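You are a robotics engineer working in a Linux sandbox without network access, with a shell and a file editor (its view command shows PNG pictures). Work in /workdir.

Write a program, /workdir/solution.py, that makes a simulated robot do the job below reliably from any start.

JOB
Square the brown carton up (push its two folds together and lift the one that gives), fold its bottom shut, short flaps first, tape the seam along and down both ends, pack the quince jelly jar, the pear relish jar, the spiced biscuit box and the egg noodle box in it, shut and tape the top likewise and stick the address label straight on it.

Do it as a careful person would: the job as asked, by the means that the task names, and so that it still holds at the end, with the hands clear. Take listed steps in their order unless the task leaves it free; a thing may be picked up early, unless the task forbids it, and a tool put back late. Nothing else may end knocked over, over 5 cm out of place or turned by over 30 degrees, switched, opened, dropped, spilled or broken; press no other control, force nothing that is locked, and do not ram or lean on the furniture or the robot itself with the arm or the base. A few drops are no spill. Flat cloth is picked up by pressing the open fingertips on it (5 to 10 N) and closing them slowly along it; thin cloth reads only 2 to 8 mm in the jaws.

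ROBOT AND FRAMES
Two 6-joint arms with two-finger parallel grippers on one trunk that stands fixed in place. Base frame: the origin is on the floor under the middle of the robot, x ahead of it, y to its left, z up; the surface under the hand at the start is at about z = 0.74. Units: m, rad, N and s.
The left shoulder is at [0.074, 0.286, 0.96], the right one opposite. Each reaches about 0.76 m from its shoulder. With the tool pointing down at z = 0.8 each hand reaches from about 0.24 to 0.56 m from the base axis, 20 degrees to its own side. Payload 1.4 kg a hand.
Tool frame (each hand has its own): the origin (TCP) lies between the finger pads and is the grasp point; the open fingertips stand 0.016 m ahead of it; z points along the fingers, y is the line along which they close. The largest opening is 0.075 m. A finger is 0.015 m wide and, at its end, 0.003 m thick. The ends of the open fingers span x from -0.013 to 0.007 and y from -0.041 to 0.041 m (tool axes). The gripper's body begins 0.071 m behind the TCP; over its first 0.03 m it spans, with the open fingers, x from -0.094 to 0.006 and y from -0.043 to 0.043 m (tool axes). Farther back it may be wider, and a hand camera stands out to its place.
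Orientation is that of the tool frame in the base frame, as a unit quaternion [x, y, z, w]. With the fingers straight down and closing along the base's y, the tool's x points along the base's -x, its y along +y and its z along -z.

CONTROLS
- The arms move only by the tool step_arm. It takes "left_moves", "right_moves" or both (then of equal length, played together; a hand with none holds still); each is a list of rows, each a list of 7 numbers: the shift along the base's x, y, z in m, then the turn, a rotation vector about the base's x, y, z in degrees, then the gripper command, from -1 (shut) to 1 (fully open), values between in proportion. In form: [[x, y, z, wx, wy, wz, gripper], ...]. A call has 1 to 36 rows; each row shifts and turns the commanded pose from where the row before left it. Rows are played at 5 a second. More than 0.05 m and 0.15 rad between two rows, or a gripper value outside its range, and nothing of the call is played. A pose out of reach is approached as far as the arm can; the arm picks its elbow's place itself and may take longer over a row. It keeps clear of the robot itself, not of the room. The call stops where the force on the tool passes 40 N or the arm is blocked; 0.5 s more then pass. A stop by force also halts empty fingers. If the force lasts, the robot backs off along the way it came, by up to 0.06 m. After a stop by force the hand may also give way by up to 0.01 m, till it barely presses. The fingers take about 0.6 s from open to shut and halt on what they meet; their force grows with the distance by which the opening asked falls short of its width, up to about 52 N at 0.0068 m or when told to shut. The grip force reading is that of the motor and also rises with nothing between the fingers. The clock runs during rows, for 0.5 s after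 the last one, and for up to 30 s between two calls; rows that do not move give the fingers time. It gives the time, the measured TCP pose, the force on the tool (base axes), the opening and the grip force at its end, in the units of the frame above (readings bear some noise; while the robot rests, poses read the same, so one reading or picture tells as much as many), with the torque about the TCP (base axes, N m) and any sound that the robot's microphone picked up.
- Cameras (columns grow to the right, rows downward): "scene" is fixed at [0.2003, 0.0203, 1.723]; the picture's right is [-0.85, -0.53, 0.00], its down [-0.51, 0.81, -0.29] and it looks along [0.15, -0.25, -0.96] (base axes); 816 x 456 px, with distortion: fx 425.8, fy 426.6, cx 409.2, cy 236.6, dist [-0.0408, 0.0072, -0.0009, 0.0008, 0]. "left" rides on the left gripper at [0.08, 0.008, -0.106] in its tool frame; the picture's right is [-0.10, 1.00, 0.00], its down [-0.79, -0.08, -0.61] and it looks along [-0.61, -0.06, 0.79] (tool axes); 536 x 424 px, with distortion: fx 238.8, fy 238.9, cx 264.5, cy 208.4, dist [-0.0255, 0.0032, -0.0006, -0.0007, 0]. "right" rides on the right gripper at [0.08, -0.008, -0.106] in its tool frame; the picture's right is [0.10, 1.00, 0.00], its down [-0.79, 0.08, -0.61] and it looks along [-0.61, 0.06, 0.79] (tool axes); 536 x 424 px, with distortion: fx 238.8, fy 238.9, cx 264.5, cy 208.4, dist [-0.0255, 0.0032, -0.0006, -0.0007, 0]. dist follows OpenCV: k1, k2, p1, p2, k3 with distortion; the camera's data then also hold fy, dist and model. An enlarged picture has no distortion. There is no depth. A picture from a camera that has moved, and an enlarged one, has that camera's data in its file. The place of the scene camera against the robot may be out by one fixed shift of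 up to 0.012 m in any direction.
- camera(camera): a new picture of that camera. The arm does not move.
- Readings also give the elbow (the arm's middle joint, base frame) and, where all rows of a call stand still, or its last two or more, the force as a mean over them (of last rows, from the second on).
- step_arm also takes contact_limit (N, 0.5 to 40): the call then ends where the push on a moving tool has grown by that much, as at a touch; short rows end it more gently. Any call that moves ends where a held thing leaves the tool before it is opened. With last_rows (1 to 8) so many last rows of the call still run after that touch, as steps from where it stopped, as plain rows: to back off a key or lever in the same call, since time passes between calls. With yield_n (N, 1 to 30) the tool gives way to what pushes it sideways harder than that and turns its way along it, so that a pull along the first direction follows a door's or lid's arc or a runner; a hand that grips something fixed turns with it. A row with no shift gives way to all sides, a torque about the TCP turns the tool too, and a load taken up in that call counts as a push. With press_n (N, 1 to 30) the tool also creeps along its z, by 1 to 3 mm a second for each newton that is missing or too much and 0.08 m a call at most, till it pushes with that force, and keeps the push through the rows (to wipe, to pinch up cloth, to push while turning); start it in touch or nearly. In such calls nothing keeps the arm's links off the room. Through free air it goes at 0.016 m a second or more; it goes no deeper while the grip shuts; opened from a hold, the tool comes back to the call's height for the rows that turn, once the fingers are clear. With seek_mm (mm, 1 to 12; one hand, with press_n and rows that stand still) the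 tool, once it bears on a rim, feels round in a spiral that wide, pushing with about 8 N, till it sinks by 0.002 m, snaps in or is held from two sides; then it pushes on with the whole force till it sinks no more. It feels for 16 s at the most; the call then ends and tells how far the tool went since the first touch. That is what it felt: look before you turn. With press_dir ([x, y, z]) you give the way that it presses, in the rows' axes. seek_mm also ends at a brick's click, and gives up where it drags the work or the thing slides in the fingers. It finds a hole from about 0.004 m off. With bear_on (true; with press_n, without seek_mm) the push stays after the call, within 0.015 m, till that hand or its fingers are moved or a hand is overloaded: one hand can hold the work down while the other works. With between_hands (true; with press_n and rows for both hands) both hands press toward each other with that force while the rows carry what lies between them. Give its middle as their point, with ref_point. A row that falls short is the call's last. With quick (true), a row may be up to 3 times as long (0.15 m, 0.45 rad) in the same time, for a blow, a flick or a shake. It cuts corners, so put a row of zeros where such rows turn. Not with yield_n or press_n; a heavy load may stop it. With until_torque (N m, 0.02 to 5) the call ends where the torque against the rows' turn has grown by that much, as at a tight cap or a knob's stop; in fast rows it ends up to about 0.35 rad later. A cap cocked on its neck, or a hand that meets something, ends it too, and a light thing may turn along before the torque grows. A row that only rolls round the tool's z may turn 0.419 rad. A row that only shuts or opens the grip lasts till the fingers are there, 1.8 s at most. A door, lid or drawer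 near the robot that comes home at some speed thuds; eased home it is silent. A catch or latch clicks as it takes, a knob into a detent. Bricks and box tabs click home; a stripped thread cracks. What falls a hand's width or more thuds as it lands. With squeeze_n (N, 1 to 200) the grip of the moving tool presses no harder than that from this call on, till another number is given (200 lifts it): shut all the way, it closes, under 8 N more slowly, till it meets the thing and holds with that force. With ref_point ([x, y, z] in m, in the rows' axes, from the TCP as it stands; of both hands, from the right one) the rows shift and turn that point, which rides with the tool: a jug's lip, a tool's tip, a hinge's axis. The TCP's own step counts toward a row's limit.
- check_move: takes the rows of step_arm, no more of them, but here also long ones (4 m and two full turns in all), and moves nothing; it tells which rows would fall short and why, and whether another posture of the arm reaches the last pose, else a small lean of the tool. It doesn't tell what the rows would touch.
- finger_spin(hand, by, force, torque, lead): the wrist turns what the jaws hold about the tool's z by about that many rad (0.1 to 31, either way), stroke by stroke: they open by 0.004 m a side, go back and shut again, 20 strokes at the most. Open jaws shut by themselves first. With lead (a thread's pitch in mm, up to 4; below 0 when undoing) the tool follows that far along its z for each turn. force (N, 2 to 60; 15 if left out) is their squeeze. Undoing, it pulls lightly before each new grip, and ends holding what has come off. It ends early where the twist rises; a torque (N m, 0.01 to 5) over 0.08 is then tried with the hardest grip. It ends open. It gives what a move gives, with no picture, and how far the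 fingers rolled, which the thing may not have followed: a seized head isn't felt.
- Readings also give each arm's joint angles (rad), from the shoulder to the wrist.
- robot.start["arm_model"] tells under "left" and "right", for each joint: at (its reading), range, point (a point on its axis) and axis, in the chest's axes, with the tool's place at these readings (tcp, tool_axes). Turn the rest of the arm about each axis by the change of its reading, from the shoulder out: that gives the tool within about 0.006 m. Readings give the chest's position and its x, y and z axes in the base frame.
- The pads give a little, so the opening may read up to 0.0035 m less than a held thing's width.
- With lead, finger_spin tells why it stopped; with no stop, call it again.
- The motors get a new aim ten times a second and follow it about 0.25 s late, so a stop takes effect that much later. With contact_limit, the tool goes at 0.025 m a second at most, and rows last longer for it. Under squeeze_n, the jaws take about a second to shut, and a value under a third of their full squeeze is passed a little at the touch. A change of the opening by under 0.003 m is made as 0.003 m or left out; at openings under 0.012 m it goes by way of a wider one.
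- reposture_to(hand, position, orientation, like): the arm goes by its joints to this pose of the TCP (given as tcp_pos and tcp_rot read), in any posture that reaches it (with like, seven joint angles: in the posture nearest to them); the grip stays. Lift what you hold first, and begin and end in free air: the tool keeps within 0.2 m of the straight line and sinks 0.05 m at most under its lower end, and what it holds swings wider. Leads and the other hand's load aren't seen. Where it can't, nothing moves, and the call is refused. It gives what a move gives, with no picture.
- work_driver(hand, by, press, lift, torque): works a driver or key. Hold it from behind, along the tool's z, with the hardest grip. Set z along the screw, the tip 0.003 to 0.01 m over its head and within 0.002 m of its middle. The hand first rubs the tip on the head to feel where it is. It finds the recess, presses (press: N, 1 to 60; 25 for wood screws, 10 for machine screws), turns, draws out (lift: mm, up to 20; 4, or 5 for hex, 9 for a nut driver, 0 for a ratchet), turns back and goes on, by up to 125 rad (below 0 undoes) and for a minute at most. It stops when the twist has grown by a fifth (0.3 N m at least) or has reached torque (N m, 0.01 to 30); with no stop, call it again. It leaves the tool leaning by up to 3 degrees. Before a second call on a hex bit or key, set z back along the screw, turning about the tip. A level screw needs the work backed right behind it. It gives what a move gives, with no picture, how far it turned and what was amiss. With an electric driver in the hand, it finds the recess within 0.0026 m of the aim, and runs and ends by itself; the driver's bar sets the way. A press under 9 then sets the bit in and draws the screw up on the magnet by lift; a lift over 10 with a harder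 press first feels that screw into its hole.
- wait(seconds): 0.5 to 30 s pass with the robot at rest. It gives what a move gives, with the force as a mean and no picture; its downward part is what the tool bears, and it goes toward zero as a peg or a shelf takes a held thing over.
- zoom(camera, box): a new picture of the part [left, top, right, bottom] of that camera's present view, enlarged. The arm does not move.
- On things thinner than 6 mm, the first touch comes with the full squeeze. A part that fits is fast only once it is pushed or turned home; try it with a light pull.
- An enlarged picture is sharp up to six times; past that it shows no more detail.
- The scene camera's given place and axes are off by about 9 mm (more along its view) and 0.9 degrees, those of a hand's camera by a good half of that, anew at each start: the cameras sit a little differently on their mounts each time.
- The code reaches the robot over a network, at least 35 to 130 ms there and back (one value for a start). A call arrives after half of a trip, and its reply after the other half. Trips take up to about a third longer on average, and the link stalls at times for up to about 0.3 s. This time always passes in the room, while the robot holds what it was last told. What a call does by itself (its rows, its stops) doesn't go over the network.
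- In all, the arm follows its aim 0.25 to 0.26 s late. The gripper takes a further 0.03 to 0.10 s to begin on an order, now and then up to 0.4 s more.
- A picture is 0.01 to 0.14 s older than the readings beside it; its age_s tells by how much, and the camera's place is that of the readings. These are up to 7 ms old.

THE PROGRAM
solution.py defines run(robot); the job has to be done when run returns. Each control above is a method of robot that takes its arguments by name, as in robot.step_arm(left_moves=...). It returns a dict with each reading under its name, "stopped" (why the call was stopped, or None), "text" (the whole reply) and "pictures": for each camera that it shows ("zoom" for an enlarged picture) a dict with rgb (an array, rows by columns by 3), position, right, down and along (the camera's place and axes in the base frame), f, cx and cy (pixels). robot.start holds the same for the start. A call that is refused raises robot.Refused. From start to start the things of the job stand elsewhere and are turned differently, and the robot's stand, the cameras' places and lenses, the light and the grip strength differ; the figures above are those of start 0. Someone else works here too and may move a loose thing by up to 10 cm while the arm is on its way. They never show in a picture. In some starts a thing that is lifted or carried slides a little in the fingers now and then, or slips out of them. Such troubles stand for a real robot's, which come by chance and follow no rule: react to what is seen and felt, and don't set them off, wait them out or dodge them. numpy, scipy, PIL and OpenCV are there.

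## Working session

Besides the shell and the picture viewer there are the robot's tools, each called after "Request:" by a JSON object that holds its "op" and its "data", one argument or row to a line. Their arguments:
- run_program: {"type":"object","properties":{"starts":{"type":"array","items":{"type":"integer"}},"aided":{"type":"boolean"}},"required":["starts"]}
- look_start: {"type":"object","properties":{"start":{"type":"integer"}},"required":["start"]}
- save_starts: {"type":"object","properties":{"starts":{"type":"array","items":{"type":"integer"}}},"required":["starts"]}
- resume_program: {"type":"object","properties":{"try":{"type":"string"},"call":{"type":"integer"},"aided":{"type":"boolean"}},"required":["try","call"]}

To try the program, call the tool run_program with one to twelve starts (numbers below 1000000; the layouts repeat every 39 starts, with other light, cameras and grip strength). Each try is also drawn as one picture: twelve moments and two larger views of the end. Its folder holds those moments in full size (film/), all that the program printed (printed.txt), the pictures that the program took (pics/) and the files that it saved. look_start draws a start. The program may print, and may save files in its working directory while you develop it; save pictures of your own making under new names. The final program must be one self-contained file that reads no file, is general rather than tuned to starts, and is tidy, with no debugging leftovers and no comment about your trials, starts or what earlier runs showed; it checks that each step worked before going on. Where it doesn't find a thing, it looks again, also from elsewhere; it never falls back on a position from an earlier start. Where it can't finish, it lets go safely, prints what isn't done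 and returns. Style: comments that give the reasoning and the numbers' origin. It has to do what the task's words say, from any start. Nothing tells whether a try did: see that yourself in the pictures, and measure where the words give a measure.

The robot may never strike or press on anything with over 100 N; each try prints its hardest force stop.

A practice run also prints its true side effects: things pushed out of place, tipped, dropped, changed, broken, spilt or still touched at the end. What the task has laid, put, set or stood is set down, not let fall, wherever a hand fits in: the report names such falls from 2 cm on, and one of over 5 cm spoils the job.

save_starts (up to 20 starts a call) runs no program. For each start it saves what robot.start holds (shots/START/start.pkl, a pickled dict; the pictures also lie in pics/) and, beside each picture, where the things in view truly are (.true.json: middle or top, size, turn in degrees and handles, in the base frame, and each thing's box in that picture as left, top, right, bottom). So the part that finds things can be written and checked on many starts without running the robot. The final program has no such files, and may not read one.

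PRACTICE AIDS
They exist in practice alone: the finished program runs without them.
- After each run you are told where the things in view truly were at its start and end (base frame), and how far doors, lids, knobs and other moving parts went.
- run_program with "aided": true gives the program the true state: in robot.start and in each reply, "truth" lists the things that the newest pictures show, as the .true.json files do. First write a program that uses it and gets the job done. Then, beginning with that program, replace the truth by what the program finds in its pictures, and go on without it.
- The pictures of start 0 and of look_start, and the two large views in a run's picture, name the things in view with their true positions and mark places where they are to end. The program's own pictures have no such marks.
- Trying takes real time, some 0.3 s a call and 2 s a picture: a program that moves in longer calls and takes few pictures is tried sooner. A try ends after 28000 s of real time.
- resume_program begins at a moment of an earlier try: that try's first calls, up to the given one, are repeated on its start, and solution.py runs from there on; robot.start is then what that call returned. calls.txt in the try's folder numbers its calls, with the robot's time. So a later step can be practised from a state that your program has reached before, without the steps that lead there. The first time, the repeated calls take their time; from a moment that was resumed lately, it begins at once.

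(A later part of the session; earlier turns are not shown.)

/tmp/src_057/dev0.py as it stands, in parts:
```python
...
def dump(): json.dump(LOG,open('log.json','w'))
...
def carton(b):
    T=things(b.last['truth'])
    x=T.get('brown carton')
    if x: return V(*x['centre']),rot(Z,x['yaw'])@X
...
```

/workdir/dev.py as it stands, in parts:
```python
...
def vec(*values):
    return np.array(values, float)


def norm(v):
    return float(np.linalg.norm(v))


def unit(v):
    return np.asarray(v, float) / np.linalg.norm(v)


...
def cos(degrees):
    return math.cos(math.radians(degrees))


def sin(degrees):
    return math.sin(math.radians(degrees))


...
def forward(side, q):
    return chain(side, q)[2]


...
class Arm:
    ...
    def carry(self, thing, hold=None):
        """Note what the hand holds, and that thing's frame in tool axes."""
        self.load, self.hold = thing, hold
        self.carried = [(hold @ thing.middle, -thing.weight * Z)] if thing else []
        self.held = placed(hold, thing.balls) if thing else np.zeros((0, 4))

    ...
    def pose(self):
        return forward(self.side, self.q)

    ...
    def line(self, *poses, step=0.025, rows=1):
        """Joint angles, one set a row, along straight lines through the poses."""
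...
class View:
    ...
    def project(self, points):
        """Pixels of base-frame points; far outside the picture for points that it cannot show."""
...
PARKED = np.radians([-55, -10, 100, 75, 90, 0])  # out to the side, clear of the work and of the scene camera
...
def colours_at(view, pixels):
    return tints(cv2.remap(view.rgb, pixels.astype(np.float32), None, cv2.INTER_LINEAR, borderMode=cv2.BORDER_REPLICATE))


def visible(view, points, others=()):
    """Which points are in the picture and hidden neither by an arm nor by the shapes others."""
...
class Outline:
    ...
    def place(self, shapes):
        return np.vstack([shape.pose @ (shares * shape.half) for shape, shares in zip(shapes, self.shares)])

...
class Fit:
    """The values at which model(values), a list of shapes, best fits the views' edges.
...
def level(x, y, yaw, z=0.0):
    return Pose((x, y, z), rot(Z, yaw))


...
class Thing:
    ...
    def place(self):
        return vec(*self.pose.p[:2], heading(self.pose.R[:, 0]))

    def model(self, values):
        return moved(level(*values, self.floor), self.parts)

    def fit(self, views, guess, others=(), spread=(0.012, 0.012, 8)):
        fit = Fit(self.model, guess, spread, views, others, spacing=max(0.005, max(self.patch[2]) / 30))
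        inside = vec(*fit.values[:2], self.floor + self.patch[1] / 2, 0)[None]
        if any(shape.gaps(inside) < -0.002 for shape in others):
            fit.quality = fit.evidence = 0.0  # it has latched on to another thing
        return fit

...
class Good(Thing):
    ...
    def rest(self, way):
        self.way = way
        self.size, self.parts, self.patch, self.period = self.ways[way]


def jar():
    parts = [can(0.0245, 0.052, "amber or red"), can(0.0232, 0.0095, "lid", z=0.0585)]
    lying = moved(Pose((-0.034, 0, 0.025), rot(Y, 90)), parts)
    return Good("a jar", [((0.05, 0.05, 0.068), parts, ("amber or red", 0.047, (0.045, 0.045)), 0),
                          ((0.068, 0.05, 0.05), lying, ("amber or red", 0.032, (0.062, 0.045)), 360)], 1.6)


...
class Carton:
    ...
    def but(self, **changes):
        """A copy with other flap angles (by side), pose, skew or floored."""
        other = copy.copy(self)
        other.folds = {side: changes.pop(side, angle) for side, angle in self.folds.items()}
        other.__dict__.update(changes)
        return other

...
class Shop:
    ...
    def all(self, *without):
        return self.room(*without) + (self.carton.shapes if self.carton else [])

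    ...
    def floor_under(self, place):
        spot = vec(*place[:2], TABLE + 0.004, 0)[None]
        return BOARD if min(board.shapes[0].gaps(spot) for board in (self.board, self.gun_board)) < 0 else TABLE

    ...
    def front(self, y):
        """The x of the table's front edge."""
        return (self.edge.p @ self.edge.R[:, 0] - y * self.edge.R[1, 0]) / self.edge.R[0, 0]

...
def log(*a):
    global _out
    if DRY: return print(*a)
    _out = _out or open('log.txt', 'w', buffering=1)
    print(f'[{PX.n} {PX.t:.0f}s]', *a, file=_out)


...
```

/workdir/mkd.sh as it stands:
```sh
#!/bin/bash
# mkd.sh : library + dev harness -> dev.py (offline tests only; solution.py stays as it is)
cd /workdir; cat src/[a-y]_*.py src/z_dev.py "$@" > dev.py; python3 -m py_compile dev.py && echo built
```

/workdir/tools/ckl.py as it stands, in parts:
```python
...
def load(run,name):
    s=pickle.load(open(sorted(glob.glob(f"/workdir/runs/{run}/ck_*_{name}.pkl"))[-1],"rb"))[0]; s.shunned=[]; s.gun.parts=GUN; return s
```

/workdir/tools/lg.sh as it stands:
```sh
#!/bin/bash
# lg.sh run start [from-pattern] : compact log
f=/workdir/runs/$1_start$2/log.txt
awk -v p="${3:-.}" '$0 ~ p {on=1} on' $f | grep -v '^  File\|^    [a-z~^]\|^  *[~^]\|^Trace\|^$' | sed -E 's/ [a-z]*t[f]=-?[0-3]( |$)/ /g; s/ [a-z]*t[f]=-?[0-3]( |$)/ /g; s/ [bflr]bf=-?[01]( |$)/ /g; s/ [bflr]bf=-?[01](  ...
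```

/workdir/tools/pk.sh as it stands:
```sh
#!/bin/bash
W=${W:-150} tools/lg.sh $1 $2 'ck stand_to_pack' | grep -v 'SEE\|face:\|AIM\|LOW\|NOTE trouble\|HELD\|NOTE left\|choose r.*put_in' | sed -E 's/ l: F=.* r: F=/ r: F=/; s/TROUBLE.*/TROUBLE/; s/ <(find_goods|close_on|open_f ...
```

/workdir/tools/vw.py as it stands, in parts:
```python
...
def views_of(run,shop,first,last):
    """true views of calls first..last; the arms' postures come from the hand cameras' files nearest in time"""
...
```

```bash
cd /workdir && for s in 19 24 35 38; do echo "=== $s"; W=130 tools/pk.sh 059 $s | grep -v 'box\|NOTE\|choose\|direct None' | awk '/TROUBLE/{n++} n>=1 && n<7' | head -44; done
```

```text
=== 19
[558] TROUBLE
[572] FIND a jar q=0.56 [0.367 0.181 0. ] moved [0. -0. 0.] <find_goods>
[583] DROPPED [(0.36, 0, array([0.236, -0.005, -0.554])), (0.57, 1, array([0.325, -0.091, 244.757]))]
[586] right_up a jar 0.6 False left [0.5 0.22 -0.84]
[590] FIND a jar q=0.72 [0.326 -0.093 -112.493] moved [1. -2. 3.] <close_on>
[601] STOP stopped in row 5 (left hand): the held thing left the tool; the commanded pose is now the measured one <go:1389 se
[601] TROUBLE
[617] FIND a jar q=0.57 [0.366 0.181 0. ] moved [-0. 0. 0.] <find_goods>
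[628] DROPPED [(0.37, 0, array([0.234, -0.012, 0.108])), (0.34, 1, array([0.233, -0.311, 1.588]))]
[631] direct a jar 1.05
[637] FIND a jar q=0.37 [0.2 -0.142 0. ] moved [-34. -131. 0.] <close_on>
[637] direct a jar -0.6
[637] relay a jar 0.53 ('right', array([-0.43, -0.25, -0.87]), 0)
[641] FIND a jar q=0.39 [0.239 0.042 0. ] moved [39. 185. 0.] <close_on>
[642] direct a jar 1.11
[645] FIND a jar q=0.38 [0.198 -0.053 0. ] moved [-41. -95. 0.] <close_on>
[645] direct a jar -0.6
[645] relay a jar 0.78 ('right', array([-0.43, -0.25, -0.87]), 0)
[649] FIND a jar q=0.35 [0.214 -0.045 0. ] moved [16. 8. 0.] <close_on>
[650] direct a jar -0.6
[650] relay a jar 0.8 ('left', array([-0.18, -0.18, -0.97]), 0)
[655] FIND a jar q=0.32 [0.226 -0.066 0. ] moved [12. -20. 0.] <close_on>
[656] direct a jar -0.01
[656] relay a jar 0.8 ('left', array([-0.18, -0.18, -0.97]), 0)
[660] FIND a jar q=0.34 [0.231 -0.09 0. ] moved [4. -24. 0.] <close_on>
[661] direct a jar 1.02
[664] FIND a jar q=0.35 [0.24 -0.119 0. ] moved [10. -30. 0.] <close_on>
[664] direct a jar 1.11
[667] FIND a jar q=0.33 [0.242 -0.138 0. ] moved [2. -19. 0.] <close_on>
[667] TROUBLE
[682] FIND a jar q=0.32 [0.199 -0.211 0. ] moved [-42. -73. 0.] <find_goods>
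[683] FIND a jar q=0.56 [0.366 0.182 0. ] moved [0. 0. 0.] <find_goods>
[686] direct a jar -0.6
[686] relay a jar -0.6 None
[744] == ck pack_next
[744] direct a jar -0.6
[744] relay a jar -0.6 None
[744] relay a jar 0.8 ('left', array([0.26, 0. , -0.97]), 0)
[748] FIND a jar q=0.62 [0.37 0.183 0. ] moved [4. 2. 0.] <close_on>
[767] direct a jar 1.29
[770] FIND a jar q=0.48 [0.358 -0.032 0. ] moved [-2. -2. 60.] <close_on>
[783] STOP stopped in row 6 (right hand): the held thing left the tool; the commanded pose is now the measured one <pick_up:
[783] TROUBLE
[799] FIND a jar q=0.31 [0.2 -0.211 0. ] moved [1. -0. 0.] <find_goods>
=== 24
[572] TROUBLE
[590] FIND a jar q=0.52 [0.349 -0.075 0. ] moved [1. 3. 0.] <find_goods>
[602] DROPPED [(0.34, 0, array([0.19 , 0.097, 0.04 ])), (0.36, 1, array([0.24 , -0.07 , 267.906]))]
[605] direct a jar 1.22
[609] FIND a jar q=0.55 [0.35 -0.076 0. ] moved [1. -0. 0.] <close_on>
[635] == ck pack_next
[653] SOUND thud <put_in:3221 pack_next:2701>
[654] TROUBLE
[667] FIND a jar q=0.35 [0.195 -0.275 43.358] moved [-45. -205. 135.] <find_goods>
[679] DROPPED [(0.65, 0, array([0.431, -0.125, 73.225])), (0.31, 1, array([0.439, -0.131, 72.529])), (0.45, 2, array([0.432,
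[698] TROUBLE
[716] FIND a jar q=0.44 [0.217 -0.027 -2.875] moved [22. 248. -46.] <find_goods>
[728] DROPPED [(0.68, 0, array([0.436, 0.001, 86.817])), (0.51, 1, array([0.441, 0. , 86.365])), (0.42, 2, array([0.436, 0.0
[764] == ck pack_next
[790] == ck pack_next
[790] right_up a jar 0.9 True left [-0.5 0. -0.87]
[800] FIND a jar q=0.31 [0.245 -0.155 -91.086] moved [27. -128. -88.] <close_on>
[801] right_up a jar 0.75 False right [0.26 -0. -0.97]
[805] FIND a jar q=0.42 [0.244 -0.228 -89.732] moved [-1. -73. 1.] <close_on>
[806] ROOM 0.015 0.051 [0.368 -0.401 0.843]
[827] right_up a jar 0.75 False left [0.71 -0. -0.71]
[832] FIND a jar q=0.39 [0.249 -0.012 87.454] moved [6. 217. 177.] <close_on>
[833] right_up a jar 0.9 True left [-0.71 0. -0.71]
[847] FIND a jar q=0.30 [0.234 -0.054 -92.311] moved [-15. -42. -180.] <close_on>
[848] right_up a jar 0.9 True right [-0.71 -0.18 -0.68]
[861] TROUBLE
[872] FIND a jar q=0.35 [0.244 -0.072 -90.737] moved [10. -19. 2.] <find_goods>
[875] right_up a jar 0.9 True right [-0.71 0. -0.71]
[889] TROUBLE
[900] FIND a jar q=0.43 [0.242 -0.12 87.515] moved [-2. -48. 178.] <find_goods>
[903] right_up a jar 0.9 True right [-0.5 0. -0.87]
[907] FIND a jar q=0.39 [0.245 -0.14 87.912] moved [3. -19. 0.] <close_on>
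[908] right_up a jar 0.9 True right [-0.5 0. -0.87]
[912] FIND a jar q=0.39 [0.245 -0.151 86.215] moved [-0. -11. -2.] <close_on>
[924] FIND a jar q=0.43 [0.243 -0.233 87.783] moved [-2. -83. 2.] <open_from>
[925] right_up a jar 0.9 True right [-0.5 0. -0.87]
[929] FIND a jar q=0.39 [0.243 -0.238 88.036] moved [0. -5. 0.] <close_on>
[944] FIND a jar q=0.35 [0.243 -0.233 87.493] moved [-0. 5. -1.] <open_from>
[945] right_up a jar 0.9 True right [-0.5 0. -0.87]
[949] FIND a jar q=0.46 [0.241 -0.317 -90.836] moved [-2. -84. -178.] <close_on>
[950] right_up a jar 0.5 False right [0.5 -0. -0.87]
[954] FIND a jar q=0.42 [0.242 -0.325 -91.407] moved [1. -8. -1.] <close_on>
[968] FIND a jar q=0.41 [0.241 -0.349 -90.881] moved [-0. -24. 1.] <open_from>
[969] ROOM 0.009 0.023 [0.387 -0.284 0.843]
=== 35
[881] TROUBLE
[897] FIND a jar q=0.59 [0.286 0.229 0. ] moved [-0. 1. 0.] <find_goods>
[909] DROPPED [(0.54, 0, array([0.312, 0.021, -1.563])), (0.36, 1, array([0.205, -0.154, 271.644]))]
[912] direct a jar 1.33
[915] FIND a jar q=0.58 [0.312 0.022 0. ] moved [1. 1. 0.] <close_on>
[944] == ck pack_next
[998] == ck pack_next
[998] direct a jar -0.6
[998] relay a jar 0.8 ('left', array([0., 0., -1.]), 0)
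[1002] FIND a jar q=0.55 [0.287 0.229 0. ] moved [1. 1. 0.] <close_on>
[1026] direct a jar 1.4
[1029] FIND a jar q=0.62 [0.307 -0.001 0. ] moved [-3. -1. 0.] <close_on>
[1044] SOUND thud <put_in:3221 pack_next:2701>
[1045] TROUBLE
[1066] DROPPED [(0.33, 0, array([0.195, -0.342, -0.004])), (0.33, 1, array([0.206, -0.201, 90.654]))]
[1069] direct a jar -0.6
[1069] relay a jar 0.06 ('right', array([-0.48, 0.13, -0.87]), 0)
[1072] FIND a jar q=0.35 [0.207 -0.328 0. ] moved [12. 14. 0.] <close_on>
[1073] direct a jar -0.6
[1073] relay a jar 0.06 ('right', array([-0.48, 0.13, -0.87]), 0)
[1077] FIND a jar q=0.78 [0.359 -0.241 0. ] moved [152. 87. 0.] <close_on>
[1078] direct a jar -0.6
[1078] relay a jar -0.44 ('right', array([0., 0., -1.]), 0)
[1119] SOUND thud <put_in:3221 pack_next:2701>
[1120] TROUBLE
[1132] FIND a jar q=0.79 [0.359 -0.241 0. ] moved [0. -0. 0.] <find_goods>
[1143] DROPPED [(0.59, 0, array([0.389, -0.083, 11.747])), (0.64, 1, array([0.394, -0.086, 11.399])), (0.42, 2, array([0.381
[1146] direct a jar -0.58
[1146] relay a jar -0.38 ('right', array([0., 0., -1.]), 0)
[1146] ROOM -0.008 -0.008 [0.386 -0.193 0.843]
[1146] relay a jar -0.38 ('right', array([0., 0., -1.]), 0)
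[1153] FIND a jar q=0.77 [0.359 -0.241 0. ] moved [-0. -0. 0.] <close_on>
[1167] STOP stopped in row 6 (right hand): the held thing left the tool; the commanded pose is now the measured one <pick_up
[1167] TROUBLE
[1183] ROOM 0.001 0.073 [0.385 -0.259 0.843]
[1295] == ck pack_next
[1295] == ck pack_next
=== 38
[530] TROUBLE
[548] FIND a jar q=0.70 [0.298 -0.014 0. ] moved [-1. 5. 0.] <find_goods>
[560] DROPPED [(0.41, 0, array([0.373, -0.314, 0.159])), (0.46, 1, array([0.381, 0.006, 357.844]))]
[563] direct a jar 1.2
[567] FIND a jar q=0.64 [0.301 -0.018 0. ] moved [3. -4. 0.] <close_on>
[583] TROUBLE
[602] FIND a jar q=0.41 [0.381 0.008 0.959] moved [0. 2. 3.] <find_goods>
[614] DROPPED [(0.43, 0, array([0.302, -0.514, -0.429]))]
[617] direct a jar 1.1
[629] TROUBLE
[674] DROPPED [(0.37, 0, array([0.419, -0.214, 0.008]))]
[675] FIND a jar q=0.57 [0.381 0.008 2.997] moved [-0. -0. 2.] <find_goods>
[706] == ck pack_next
[706] relay a jar -0.6 None
[725] SOUND thud <set_down:2142 relay:2572>
[752] SOUND thud <put_in:3221 pack_next:2701>
[753] TROUBLE
[775] FIND a jar q=0.35 [0.639 -0.421 0. ] moved [220. -207. 0.] <find_goods>
[780] FIND a jar q=0.44 [0.38 0.004 -1.933] moved [-0. -4. -5.] <find_goods>
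[792] DROPPED [(0.47, 0, array([0.338, -0.137, 9.876])), (0.65, 1, array([0.343, -0.148, 101.168])), (0.45, 2, array([0.333,
[795] direct a jar -0.6
[795] right_up a jar 0.75 False left [0.26 -0. -0.97]
[799] FIND a jar q=0.56 [0.383 0.006 -1.743] moved [3. 2. 0.] <close_on>
[823] direct a jar -0.6
[823] right_up a jar 0.9 True left [-0.71 0. -0.71]
[827] FIND a jar q=0.51 [0.315 -0.016 57.291] moved [-5. -6. -1.] <close_on>
[849] direct a jar 1.3
[852] FIND a jar q=0.73 [0.319 -0.009 0. ] moved [-1. 1. 122.] <close_on>
[883] == ck pack_next
[883] direct a jar -0.6
[939] == ck pack_next
[939] direct a jar -0.6
[939] relay a jar -0.31 ('right', array([0.77, 0. , -0.64]), 0)
[939] ROOM 0.163 0.197 [0.383 -0.212 0.843]
[939] relay a jar -0.31 ('right', array([0.77, 0. , -0.64]), 0)
[952] FIND a jar q=0.31 [0.661 -0.37 0. ] moved [22. 51. 0.] <close_on>
[953] direct a jar -0.6
[953] relay a jar -0.6 None
[953] ROOM 0.154 0.179 [0.383 -0.212 0.843]
[953] relay a jar -0.6 None
[953] TROUBLE
[978] FIND a jar q=0.37 [0.665 -0.37 0. ] moved [4. -1. 0.] <find_goods>
[982] direct a jar -0.6
[982] relay a jar -0.6 None
```

```bash
cd /workdir && sed -n 1,154p src/z_dev.py; ls tools; cat runs/059_start31/pics/900_*.json | head -50
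```

```text
# ================================================================ dev harness
import glob, json, os, pickle, sys, types, traceback, time
np.set_printoptions(precision=4, suppress=True, linewidth=190)
DRY = False
_out = None


def log(*a):
    global _out
    if DRY: return print(*a)
    _out = _out or open('log.txt', 'w', buffering=1)
    print(f'[{PX.n} {PX.t:.0f}s]', *a, file=_out)


def felt(self, at=TIP):
    """The force that the hand exerts at a point given in tool axes."""
    points, spins, tool = chain(self.side, self.q)
    levers = np.cross(spins, tool @ at - points)
    return np.linalg.lstsq(levers / FRICTION[:, None], self.strain() / FRICTION, rcond=None)[0]
Arm.felt = felt


class Proxy:
    def __init__(s, robot):
        s.r, s.start, s.n, s.T, s.t, s.Refused = robot, robot.start, 0, {}, robot.start['time_s'], robot.Refused
        s.note(robot.start)

    def note(s, rep):
        s.now = {x['name'].replace('brown carton ', ''): x for x in rep.get('truth') or []}
        s.T.update(s.now); s.t = rep.get('time_s', s.t); s.last = rep

    def __getattr__(s, name):
        def call(**kw):
            rep = getattr(s.r, name)(**kw); s.n += 1; s.note(rep)
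            t = rep['text']
            if rep.get('stopped'): log('   STOP', rep['stopped'][:150], where())
            if 'out of reach' in t and name == 'step_arm':
                i = t.index('out of reach'); log('   SHORT', t[max(0, i - 12):i + 270].replace('\n', ' '), where())
            if rep.get('heard'): log('   SOUND', str(rep['heard'])[:70], where())
            return rep
        return call


def where(n=2):
    skip = ('call', 'play', 'move', 'where', '_choose', 'choose', '_see', 'note', '_note', 'settle', '_find')
    return '<' + ' '.join(f'{f.name}:{f.lineno}' for f in [f for f in traceback.extract_stack() if f.name not in skip][::-1][:n]) + '>'


def _register():
    m = sys.modules.setdefault('sol', types.ModuleType('sol'))
    for k, v in list(globals().items()):
        if isinstance(v, type) and v.__module__ in (__name__, 'builtins', 'sol') and k not in dir(__builtins__):
            v.__module__ = 'sol'; setattr(m, k, v)


def ck(name, shop):
    if DRY: return
    _register(); rig = shop.rig; r = rig.robot; rig.robot = shop.fit = None
    for v in rig.lenses.values(): v.rgb = None
    pickle.dump((shop, name, r.n, r.T), open(f'ck_{r.n:04d}_{r.t:.1f}_{name}.pkl', 'wb')); rig.robot = r
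    log(f'== ck {name}')


def truth_text():
    s = ''; x = PX.now.get('brown carton')
    if x: s += f" C={x['centre']} yaw={x['yaw']:.0f} tilt={x['tilt']}"
    for n, x in sorted(PX.now.items()):
        if 'now' in x: s += f" {''.join(w[0] for w in n.split())}={x['now']:.0f}"
    return s


def keep(view, tag):
    if not DRY: cv2.imwrite(f'k{PX.n:04d}_{tag}.jpg', view.rgb[..., ::-1], [cv2.IMWRITE_JPEG_QUALITY, 88])
    return view


def keep_fit(fit, shapes, tag):
    tiles = []
    for o in getattr(fit, 'outlines', [])[-4:]:
        v = o.view; s = 400 / max(v.size); img = cv2.resize(v.rgb, None, fx=s, fy=s, interpolation=cv2.INTER_AREA)
        for p, r in zip((v.project(o.place(shapes)[o.kept]) + .5) * s - .5, o.rim):
            if abs(p).max() < 900: cv2.circle(img, (int(p[0] * 16), int(p[1] * 16)), 16, (255, 0, 0) if r else (0, 80, 255), -1, cv2.LINE_AA, 4)
        t = np.zeros((400, 400, 3), np.uint8); t[:img.shape[0], :img.shape[1]] = img; tiles.append(t)
    if tiles: cv2.imwrite(f'k{PX.n:04d}_{tag}.jpg', np.hstack(tiles)[..., ::-1], [cv2.IMWRITE_JPEG_QUALITY, 88])


def _note(self, tag, point=None):
    s = ''
    for a in self.rig.arms:
        s += f' {a.name[0]}: F={a.felt().round(1)} err={(1000 * (a.pose.p - a.target.p)).round()} w={a.width:.4f}'
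    if not DRY:
        lens = self.rig.preview(); p = self.carton.pose @ (-0.03 * Z) if point is None else point; u = lens.project(p); h = 0.2 * lens.f / norm(p - lens.pose.p)
        box = np.r_[np.maximum(u - h, 0), np.minimum(u + h, lens.size)]
        if (box[2:] - box[:2]).min() > 20: keep(self.rig.look(None, box), tag.replace(' ', '_'))
    log('NOTE', tag, s, truth_text())
Shop.note = _note
_see0, _choose0, _find0 = Shop.see_carton, Shop.choose, Shop.find


def _see(self, *a, **k):
    if DRY:
        self.carton = (k.get('guesses') or [self.carton])[0]; return self.carton
    before, t0 = self.carton, time.process_time()
    try: return _see0(self, *a, **k)
    finally:
        c, f = self.carton, self.fit
        keep_fit(f, f.carton.shapes, 'fit')
        log(f'SEE q={f.quality:.2f} n={len(getattr(f,"outlines",[]))} {time.process_time() - t0:.0f}s d={(1000 * (c.pose.p - before.pose.p)[:2]).round()} p={c.pose.p.round(3)} yaw={heading(c.pose.R[:, 0]):.1f} skew={c.skew:.1f} folds={[round(v) for v in c.folds.values()]} |', truth_text(), where(1))


def why(self, arm, stations, boxes=None, mate=True):
    names = {id(CHEST): 'chest', id(TABLE_TOP): 'table'}; out = []
    mates = mate if isinstance(mate, list) else [self.mate(arm) if mate else None]
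    for k, (pose, width, *touched) in enumerate(stations):
        others = mates[k % len(mates)]
        q = inverse(arm.side, pose); r = arm.room(q)
        if q is None: out.append((-9, f's{k}:far')); continue
        j = np.minimum(q - RANGE[:, 0], RANGE[:, 1] - q).argmin(); out.append((r / 0.15, f's{k}:J{j + 1} {r:.2f}'))
        out.append(((0.012+min(1,5)*CHEST.gaps(arm_balls(arm, q - arm.offset, width)[0]).min()) / 0.012, f"s{k}:chest+12 {0.012+CHEST.gaps(arm_balls(arm, q - arm.offset, width)[0]).min():.3f}"))
        for b in (self.room() if boxes is None else boxes):
            g = b.gaps(arm_balls(arm, q, width)[0]).min(); out.append((g / 0.012, f's{k}:{names.get(id(b), b.paint)} {g:.3f}'))
        for i, b in enumerate([TABLE_TOP, *touched]):
            g = clearance(arm, q, [], None, width, [b]); out.append((g / 0.012, f's{k}:touch{i - 1} {g:.3f}'))
        if others is not None: g = clearance(arm, q, [], others, width); out.append((g / 0.012, f's{k}:mate {g:.3f}'))
    out.sort(); return out[0][0], ', '.join(t for _, t in out[:3])


def _choose(self, arm, options, *a, **k):
    t = time.time(); options = list(options)
    try: key = _choose0(self, arm, options, *a, **k)
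    except Trouble:
        rooms = [min(arm.room(inverse(arm.side, s[0])) for s in st) for _, st in options]
        for w in sorted(why(self, arm, options[i][1], *a, **k) for i in np.argsort(rooms)[-12:])[-3:]: log('  WHY', w[1], where(1))
        raise
    st = [s for kk, s in options if kk is key][0]; R = st[0][0].R
    log(f'choose {arm.name[0]} {self.score:.2f} #{[kk is key for kk, s in options].index(True)}/{len(options)} az={heading(R[:, 2]):.0f} tilt={math.degrees(math.acos(-R[2, 2])):.0f} x={R[:, 0].round(1)} {time.time() - t:.1f}s', why(self, arm, st, *a, **k)[1] if self.score < 0.9 else '', where(1))
    SCORES.append((where(2), self.score)); return key


def _find(self, thing, *a):
    if DRY: return True
    before = thing.place; r = _find0(self, thing, *a)
    log(f'FIND {thing.name} q={self.fit.quality:.2f}', thing.place.round(3), 'moved', ((thing.place - before) * (1000, 1000, 1)).round(), where(1)); return r
Shop.see_carton, Shop.choose, Shop.find = _see, _choose, _find
_held0 = Shop.see_held


def _held(self, arm):
    if DRY: return True
    hold, thing = arm.hold, arm.load; r = _held0(self, arm); f = self.fit
    keep_fit(f, moved(arm.pose @ Pose((f.values[0], 0, f.values[1]), rot(Y, f.values[2])) @ hold, thing.parts), 'held')
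    log(f'HELD q={f.quality:.2f} n={len(getattr(f,"outlines",[]))} slid={(f.values * (1000, 1000, 1)).round(1)} +-{(f.doubt * (1000, 1000, 1)).round(1)} w={arm.width:.4f} F={arm.felt().round(1)}', where(1)); return r
ba.py
ba2.py
ba3.py
ckl.py
ckl_t.py
dry.py
dryck.py
drypatch.py
ed.py
ends.py
fitbody.py
fitk.py
fk.py
g.py
geo.py
geo_tape.py
gunsearch.py
lay.py
lg.sh
lib.py
mkfinal.py
mont.py
pk.sh
seestat.py
t1.py
t10.py
t11.py
t12.py
t13.py
t2.py
t3.py
t4.py
t5.py
t6.py
t7.py
t8.py
t9.py
t_cal.py
vs.py
vw.py
{"position": [0.4303, -0.2756, 1.0791], "right": [-0.8789, -0.4006, -0.2589], "down": [-0.4657, 0.603, 0.6477], "along": [-0.1033, 0.6899, -0.7165], "f": 238.8, "cx": 264.5, "cy": 208.4, "fy": 238.9, "dist": [-0.0255, 0.0032, -0.0006, -0.0007, 0], "model": "radial", "age_s": 0.034}
```

```bash
cd /workdir && d=runs/059_start31; ls $d/pics/*.png | wc -l; grep -c 'camera\|zoom' $d/calls.txt; ls $d/pics | grep png | sed -n '1,30p' | tr '\n' ' '; echo; ls $d/pics | grep png | sort -n | tail -5; head -30 $d/calls.txt | tr '\n' ';'; cat $d/pics/$(ls $d/pics | grep zoom.json | tail -1); cat tools/ckl.py tools/vw.py | head -60
```

```text
313
310
000_left.png 000_right.png 000_scene.png 002_scene.png 004_left.png 007_left.png 009_left.png 012_left.png 014_left.png 017_left.png 019_left.png 022_left.png 026_right.png 028_right.png 031_right.png 033_right.png 036_right.png 038_right.png 041_right.png 043_right.png 048_zoom.png 049_right.png 056_zoom.png 057_right.png 059_zoom.png 060_right.png 068_zoom.png 069_right.png 077_zoom.png 078_right.png 
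979_zoom.png
980_left.png
981_zoom.png
982_left.png
986_zoom.png
1 4.2 s step_arm;2 4.2 s camera;3 8.2 s step_arm;4 8.2 s camera;5 11.2 s step_arm;6 11.2 s camera;7 14.2 s step_arm;8 14.2 s camera;9 17.8 s step_arm;10 17.9 s camera;11 21.0 s step_arm;12 21.1 s camera;13 24.2 s step_arm;14 24.3 s camera;15 27.6 s step_arm;16 27.7 s camera;17 30.2 s step_arm;18 30.3 s camera;19 33.9 s step_arm;20 37.8 s step_arm;21 37.9 s camera;22 40.8 s step_arm;23 40.9 s camera;24 43.9 s step_arm;25 43.9 s camera;26 47.5 s step_arm;27 47.5 s camera;28 50.7 s step_arm;29 50.7 s camera;30 53.9 s step_arm;{"position": [0.2622, -0.2108, 1.6784], "right": [0.8498, -0.5271, 0.0], "down": [-0.4974, -0.8021, -0.3305], "along": [0.1742, 0.2808, -0.9438], "f": 1174.5, "cx": 320.6, "cy": 20.6, "age_s": 0.086}import sys,runpy,pickle,glob
G=runpy.run_path('/workdir/solution.py')['run'].__globals__; G['_register'](); G['DRY']=True; globals().update({k:v for k,v in G.items() if not k.startswith('__')})
def load(run,name):
    s=pickle.load(open(sorted(glob.glob(f"/workdir/runs/{run}/ck_*_{name}.pkl"))[-1],"rb"))[0]; s.shunned=[]; s.gun.parts=GUN; return s
exec(open('/workdir/tools/ckl.py').read())
import json
from PIL import Image
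def views_of(run,shop,first,last):
    """true views of calls first..last; the arms' postures come from the hand cameras' files nearest in time"""
    c=[l.split() for l in open(f'/workdir/runs/{run}/calls.txt') if l.strip() and l.strip()[0].isdigit()]
    pic=[int(x[0]) for x in c if x[-1] in('camera','zoom')]
    fs=sorted(glob.glob(f'/workdir/runs/{run}/pics/*.png'),key=lambda f:int(f.split('/')[-1].split('_')[0]))[3:]
    def raw(f):
        d=json.load(open(f[:-4]+'.json')); d=d.get('camera',d) if isinstance(d.get('camera'),dict) else d; d['rgb']=np.array(Image.open(f).convert('RGB')); return d
    st={h:View(raw(f'/workdir/runs/{run}/pics/000_{h}.png')) for h in('left','right')}
    mounts={h:Pose(vec(0.08,0.008*(1 if h=='left' else -1),-0.106),np.column_stack([unit(v) for v in(((-0.10,1,0),(-0.79,-0.08,-0.61),(-0.61,-0.06,0.79)) if h=='left' else((0.10,1,0),(-0.79,0.08,-0.61),(-0.61,0.06,0.79)))])) for h in('left','right')}
    out=[]
    for n,f in zip(pic,fs):
        if not first<=n<=last: continue
        for arm in shop.rig.arms:
            near=[(abs(m-n-0.6),g) for m,g in zip(pic,fs) if g.endswith(arm.name+'.png') and abs(m-n)<=2]
            if near:
                U,_,W=np.linalg.svd(mounts[arm.name].R); m=Pose(mounts[arm.name].p,U@W)
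                arm.read=inverse(arm.side,View(raw(min(near)[1])).pose@m.inv()); arm.aim=forward(arm.side,arm.read); arm.lead=arm.lead*0; arm.trim=arm.trim*0
        arm={'left':shop.left,'right':shop.right}.get(f[:-4].split('_')[-1])
        out.append(shop.rig.aimed(View(raw(f),arm),arm))
    return out
```

```bash
cd /workdir && ./mkd.sh && sed -i "s#/workdir/solution.py#/workdir/dev.py#" tools/ckl.py && cat > /tmp/dv.py <<'E'
exec(open('/workdir/tools/vw.py').read())
def case(run,n,back=12):
    import glob
    cks=sorted(glob.glob(f'/workdir/runs/{run}/ck_*.pkl')); ck=[c for c in cks if int(c.split('ck_')[1][:4])<=n][-1]
    s=pickle.load(open(ck,'rb'))[0]; s.shunned=[]
    for arm in s.rig.arms:
        arm.read=PARKED.copy(); arm.aim=forward(arm.side,arm.read); arm.lead=arm.lead*0; arm.trim=arm.trim*0; arm.carry(None)
    return s,views_of(run,s,n-back,n)
def show(views,points,name,half=0.09,size=200):
    rows=[]
    for p in points:
        T=[]
        for v in views[:8]:
            u=v.project(p); h=half*v.f/max(0.05,norm(p-v.pose.p))
            M=np.array([[size/2/h,0,size/2-u[0]*size/2/h],[0,size/2/h,size/2-u[1]*size/2/h]])
            T.append(cv2.warpAffine(v.rgb,M,(size,size)))
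        T+=[T[0]*0]*(8-len(T)); rows.append(np.hstack(T))
    return np.vstack(rows)
E
cat > /tmp/t1.py <<'E'
exec(open('/tmp/dv.py').read())
rows=[]
for run,n,p in (('059_start31',800,(0.429,0.017,0.765)),('059_start35',1066,(0.396,0.013,0.765)),('059_start24',602,(0.355,-0.023,0.78)),('059_start4',672,(0.411,0.01,0.765)),('059_start19',628,(0.422,-0.039,0.765)),('059_start44',667,(0.564,-0.121,0.765))):
    s,v=case(run,n,11); print(run,[x.arm and x.arm.name for x in v])
    rows.append(show(v,[vec(*p)],run,size=190))
cv2.imwrite('/workdir/view/m.png',np.vstack(rows)[...,::-1])
E
python3 /tmp/t1.py
```

```text
built
059_start31 [None, None, None, 'left', None, 'left', None, 'left']
059_start35 [None, None, None, 'left', None, 'left', None, 'left']
059_start24 [None, 'left', None, 'left', None, 'left', None, 'left']
059_start4 [None, None, None, 'left', None, 'left', None, 'left']
059_start19 [None, None, None, 'left', None, 'left', None, 'left']
059_start44 [None, None, None, 'left', None, 'left', None, 'left']
```

View /workdir/view/m.png

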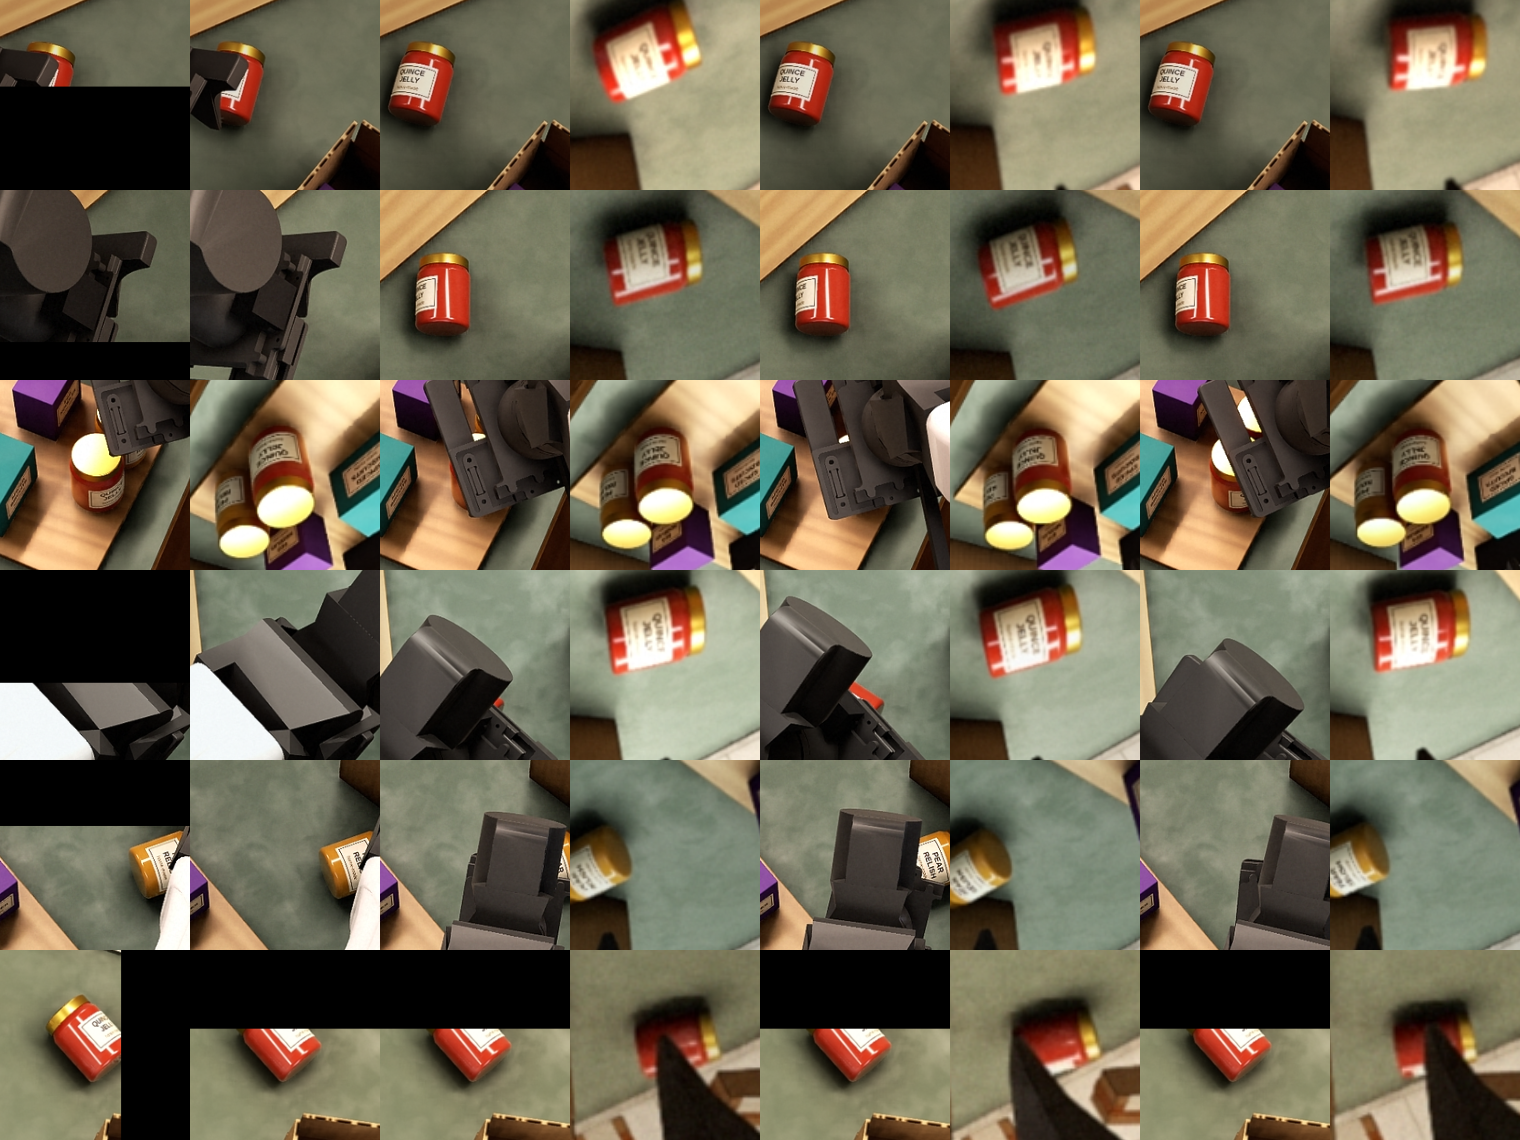

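```bash
cd /workdir && cat > /tmp/ev.py <<'E'
exec(open('/tmp/dv.py').read())
import re,functools,os
def nums(s): return [float(x) for x in re.findall(r'-?\d+\.?\d*',s)]
def events(run):
    out=[]
    for l in open(f'/workdir/runs/{run}/log.txt'):
        m=re.match(r'\[(\d+) \d+s\] FIND (.*) q=([\d.]+) \[(.*?)\] moved \[(.*?)\] <(\w+)',l)
        if m: out.append(dict(kind='find',n=int(m[1]),name=m[2],q=float(m[3]),place=np.array(nums(m[4])),moved=np.array(nums(m[5])),who=m[6]))
        m=re.match(r'\[(\d+) \d+s\] DROPPED (.*)',l)
        if m: out.append(dict(kind='drop',n=int(m[1]),text=m[2]))
        m=re.match(r'\[(\d+) \d+s\] SEE .* p=\[(.*?)\] yaw=(\S+)',l)
        if m: out.append(dict(kind='see',n=int(m[1]),p=np.array(nums(m[2])),yaw=float(m[3])))
    return out
def before(run,n):
    """first call of the pictures that end at call n without a move in between"""
    c={int(x[0]):x[-1] for x in (l.split() for l in open(f'/workdir/runs/{run}/calls.txt')) if x and x[0].isdigit()}
    k=n
    while c.get(k-1) in('camera','zoom') and n-k<2: k-=1
    return k
E
cat > /tmp/t2.py <<'E'
exec(open('/tmp/ev.py').read())
runs=sorted(os.path.basename(d) for d in glob.glob('/workdir/runs/05[69]_start*'))
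def one(run):
    R=[]
    for e in events(run):
        if e['kind']=='find' and e['name']=='a jar' and e['who']=='close_on' and e['q']>0.44 and e['place'][2]==0 and abs(e['moved'][:2]).max()<8:
            s,views=case(run,e['n'],e['n']-before(run,e['n']))
            fl=s.floor_under(e['place']); c=vec(*e['place'][:2],fl)
            for v in views:
                a=np.radians(np.arange(0,360,10)); d=np.c_[np.cos(a),np.sin(a),0*a]; d=d[d@unit(v.pose.p-c)>0.12]
                if not len(d): continue
                P=np.vstack([c+0.0245*d+z*Z for z in(0.008,0.016,0.024,0.032,0.04,0.046)]); P=P[visible(v,P)]
                g=np.array([[x,y,0.004] for x in np.linspace(-.09,.09,13) for y in np.linspace(-.15,.15,19)]); B=s.board.pose@(g+0.004*Z); B=B[visible(v,B,s.all(s.board))]
                if len(P)<12 or len(B)<10: continue
                t=colours_at(v,v.project(P)[None])[0]; b=colours_at(v,v.project(B)[None])[0]
                k=np.argsort(-(t[:,0]-t[:,1]))[:len(t)//3]
                R.append((run,e['n'],v.arm and v.arm.name,*np.median(t[k],0),*np.median(b,0),*np.percentile(b[:,0],[90]),*np.percentile(b[:,1],[10])))
    return R
import multiprocessing as mp
R=sum(mp.get_context('fork').Pool(2).map(one,runs),[])
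pickle.dump(R,open('/tmp/jarcol.pkl','wb'))
A=np.array([r[3:] for r in R]); img=np.full((700,900,3),255,np.uint8)
px=lambda a,b:(int(60+a*380),int(60-b*230))
for x in np.arange(0,2.3,0.25): cv2.line(img,px(x,0.2),px(x,-2.7),(220,220,220)); cv2.putText(img,f'{x}',px(x,0.15),0,0.4,(0,0,0))
for y in np.arange(0,-2.7,-0.25): cv2.line(img,px(-0.1,y),px(2.2,y),(220,220,220)); cv2.putText(img,f'{y}',px(-0.15,y),0,0.4,(0,0,0))
for r,a in zip(R,A):
    cv2.circle(img,px(a[0],a[1]),3,(0,0,255) if r[2] else (0,140,255),-1); cv2.circle(img,px(a[3],a[4]),2,(255,0,0) if r[2] else (0,160,0),-1); cv2.circle(img,px(a[6],a[7]),1,(120,120,120),-1)
cv2.imwrite('/workdir/view/m.png',img); print(len(R))
E
export OMP_NUM_THREADS=1; time python3 /tmp/t2.py
```

```text
68
real	0m2.467s
user	0m3.445s
sys	0m0.190s
```

View /workdir/view/m.png

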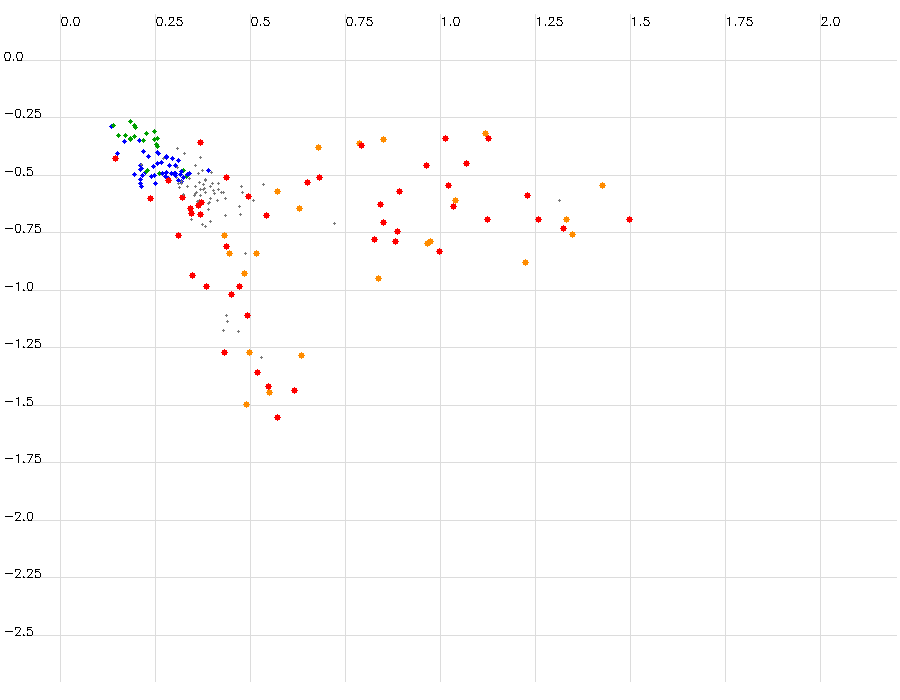

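```bash
cd /workdir && cat >> /tmp/ev.py <<'E'
def contrast(fit,shapes):
    tot=w=0; per=[]
    for o in fit.outlines:
        P=o.place(shapes)[o.kept][o.rim]; S=o.side[o.rim]; W=o.weights[o.rim]
        if not len(P): continue
        col=lambda ds: np.mean([colours_at(o.view,o.view.project(P+d*S)[None])[0] for d in ds],0)
        d2=((col((-0.003,-0.005,-0.007))-col((0.003,0.005,0.007)))**2*(3,3,0.5)).sum(1)
        c=d2/(d2+0.15); per.append(round(float(c@W/W.sum()),2)); tot+=c@W; w+=W.sum()
    return tot/max(w,1e-9),per
E
cat > /tmp/t3.py <<'E'
exec(open('/tmp/ev.py').read())
runs=sorted(os.path.basename(d) for d in glob.glob('/workdir/runs/05[69]_start*'))
def one(run):
    R=[]; E=events(run)
    for e in E:
        if e['kind']=='find' and e['name']=='a jar':
            s,views=case(run,e['n'],e['n']-before(run,e['n']))
            see=[x for x in E if x['kind']=='see' and x['n']<=e['n']][-1]; s.carton=s.carton.but(pose=level(*see['p'][:2],see['yaw'],see['p'][2]))
            j=jar(); j.rest(int(e['place'][2]!=0)); j.floor=s.floor_under(e['place']); j.pose=None
            others=s.carton.shapes+[x for t in s.things if t not in s.goods for x in t.shapes]
            f=Fit(j.model,e['place'],(0.003,0.003,2),views,others,0.005)
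            if not getattr(f,'outlines',None): continue
            c,per=contrast(f,j.model(f.values))
            R.append((run,e['n'],e['who'],j.way,e['q'],round(f.quality,2),round(c,2),per,round(e['place'][0]-s.front(e['place'][1]),3),e['place'][:2],abs(e['moved'][:2]).max()))
    return R
import multiprocessing as mp
R=sum(mp.get_context('fork').Pool(2).map(one,runs),[])
pickle.dump(R,open('/tmp/jarfit.pkl','wb'))
img=np.full((620,900,3),255,np.uint8)
px=lambda a,b:(int(40+(a-0.25)*1250),int(600-b*580))
for x in np.arange(0.3,0.95,0.1): cv2.line(img,px(x,0),px(x,1),(220,220,220)); cv2.putText(img,f'{x:.1f}',px(x,0.01),0,0.4,(0,0,0))
for y in np.arange(0.1,1,0.1): cv2.line(img,px(0.25,y),px(0.95,y),(220,220,220)); cv2.putText(img,f'{y:.1f}',px(0.22,y),0,0.4,(0,0,0))
for r in R: cv2.circle(img,px(r[4]+np.random.uniform(-.004,.004),r[6]),3,(0,0,255) if r[8]<0.02 else (0,160,255) if r[10]>15 else (255,0,0) if r[3] else (0,140,0),-1)
cv2.imwrite('/workdir/view/m.png',img); print(len(R))
for r in R:
    if r[8]>=0.02 and (r[6]<0.62 or r[4]<0.42 or r[10]>15): print(*r)
E
time python3 /tmp/t3.py
```

```text
450
056_start94 683 find_goods 0 0.63 0.63 0.83 [0.83, 0.84] 0.066 [ 0.387 -0.068] 30.0
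059_start19 953 close_on 0 0.69 0.68 0.92 [0.92] 0.041 [ 0.317 -0.076] 81.0
059_start19 989 close_on 1 0.6 0.6 0.95 [0.95, 0.95] 0.092 [ 0.368 -0.115] 122.0
059_start19 1298 find_goods 0 0.67 0.6 0.96 [0.98, 0.93] 0.072 [ 0.346 -0.268] 115.0
059_start35 1077 close_on 0 0.78 0.79 0.94 [0.94] 0.125 [ 0.359 -0.241] 152.0
059_start38 602 find_goods 1 0.41 0.4 0.74 [0.81, 0.24, 0.81] 0.151 [0.381 0.008] 2.0
059_start38 775 find_goods 0 0.35 0.35 0.54 [0.54] 0.424 [ 0.639 -0.421] 220.0
059_start38 952 close_on 0 0.31 0.31 0.59 [0.48, 0.89] 0.444 [ 0.661 -0.37 ] 51.0
059_start38 978 find_goods 0 0.37 0.37 0.01 [0.01] 0.448 [ 0.665 -0.37 ] 4.0
059_start38 1063 close_on 0 0.32 0.32 0.19 [0.19] 0.153 [ 0.371 -0.33 ] 180.0
059_start38 1098 find_goods 0 0.34 0.31 0.59 [0.62, 0.56] 0.424 [ 0.641 -0.377] 270.0
059_start38 1114 close_on 0 0.32 0.29 0.63 [0.93, 0.3] 0.438 [ 0.653 -0.421] 44.0
059_start45 730 close_on 0 0.67 0.67 0.93 [0.93] 0.119 [ 0.437 -0.083] 57.0
real	0m30.074s
user	0m55.433s
sys	0m0.859s
```

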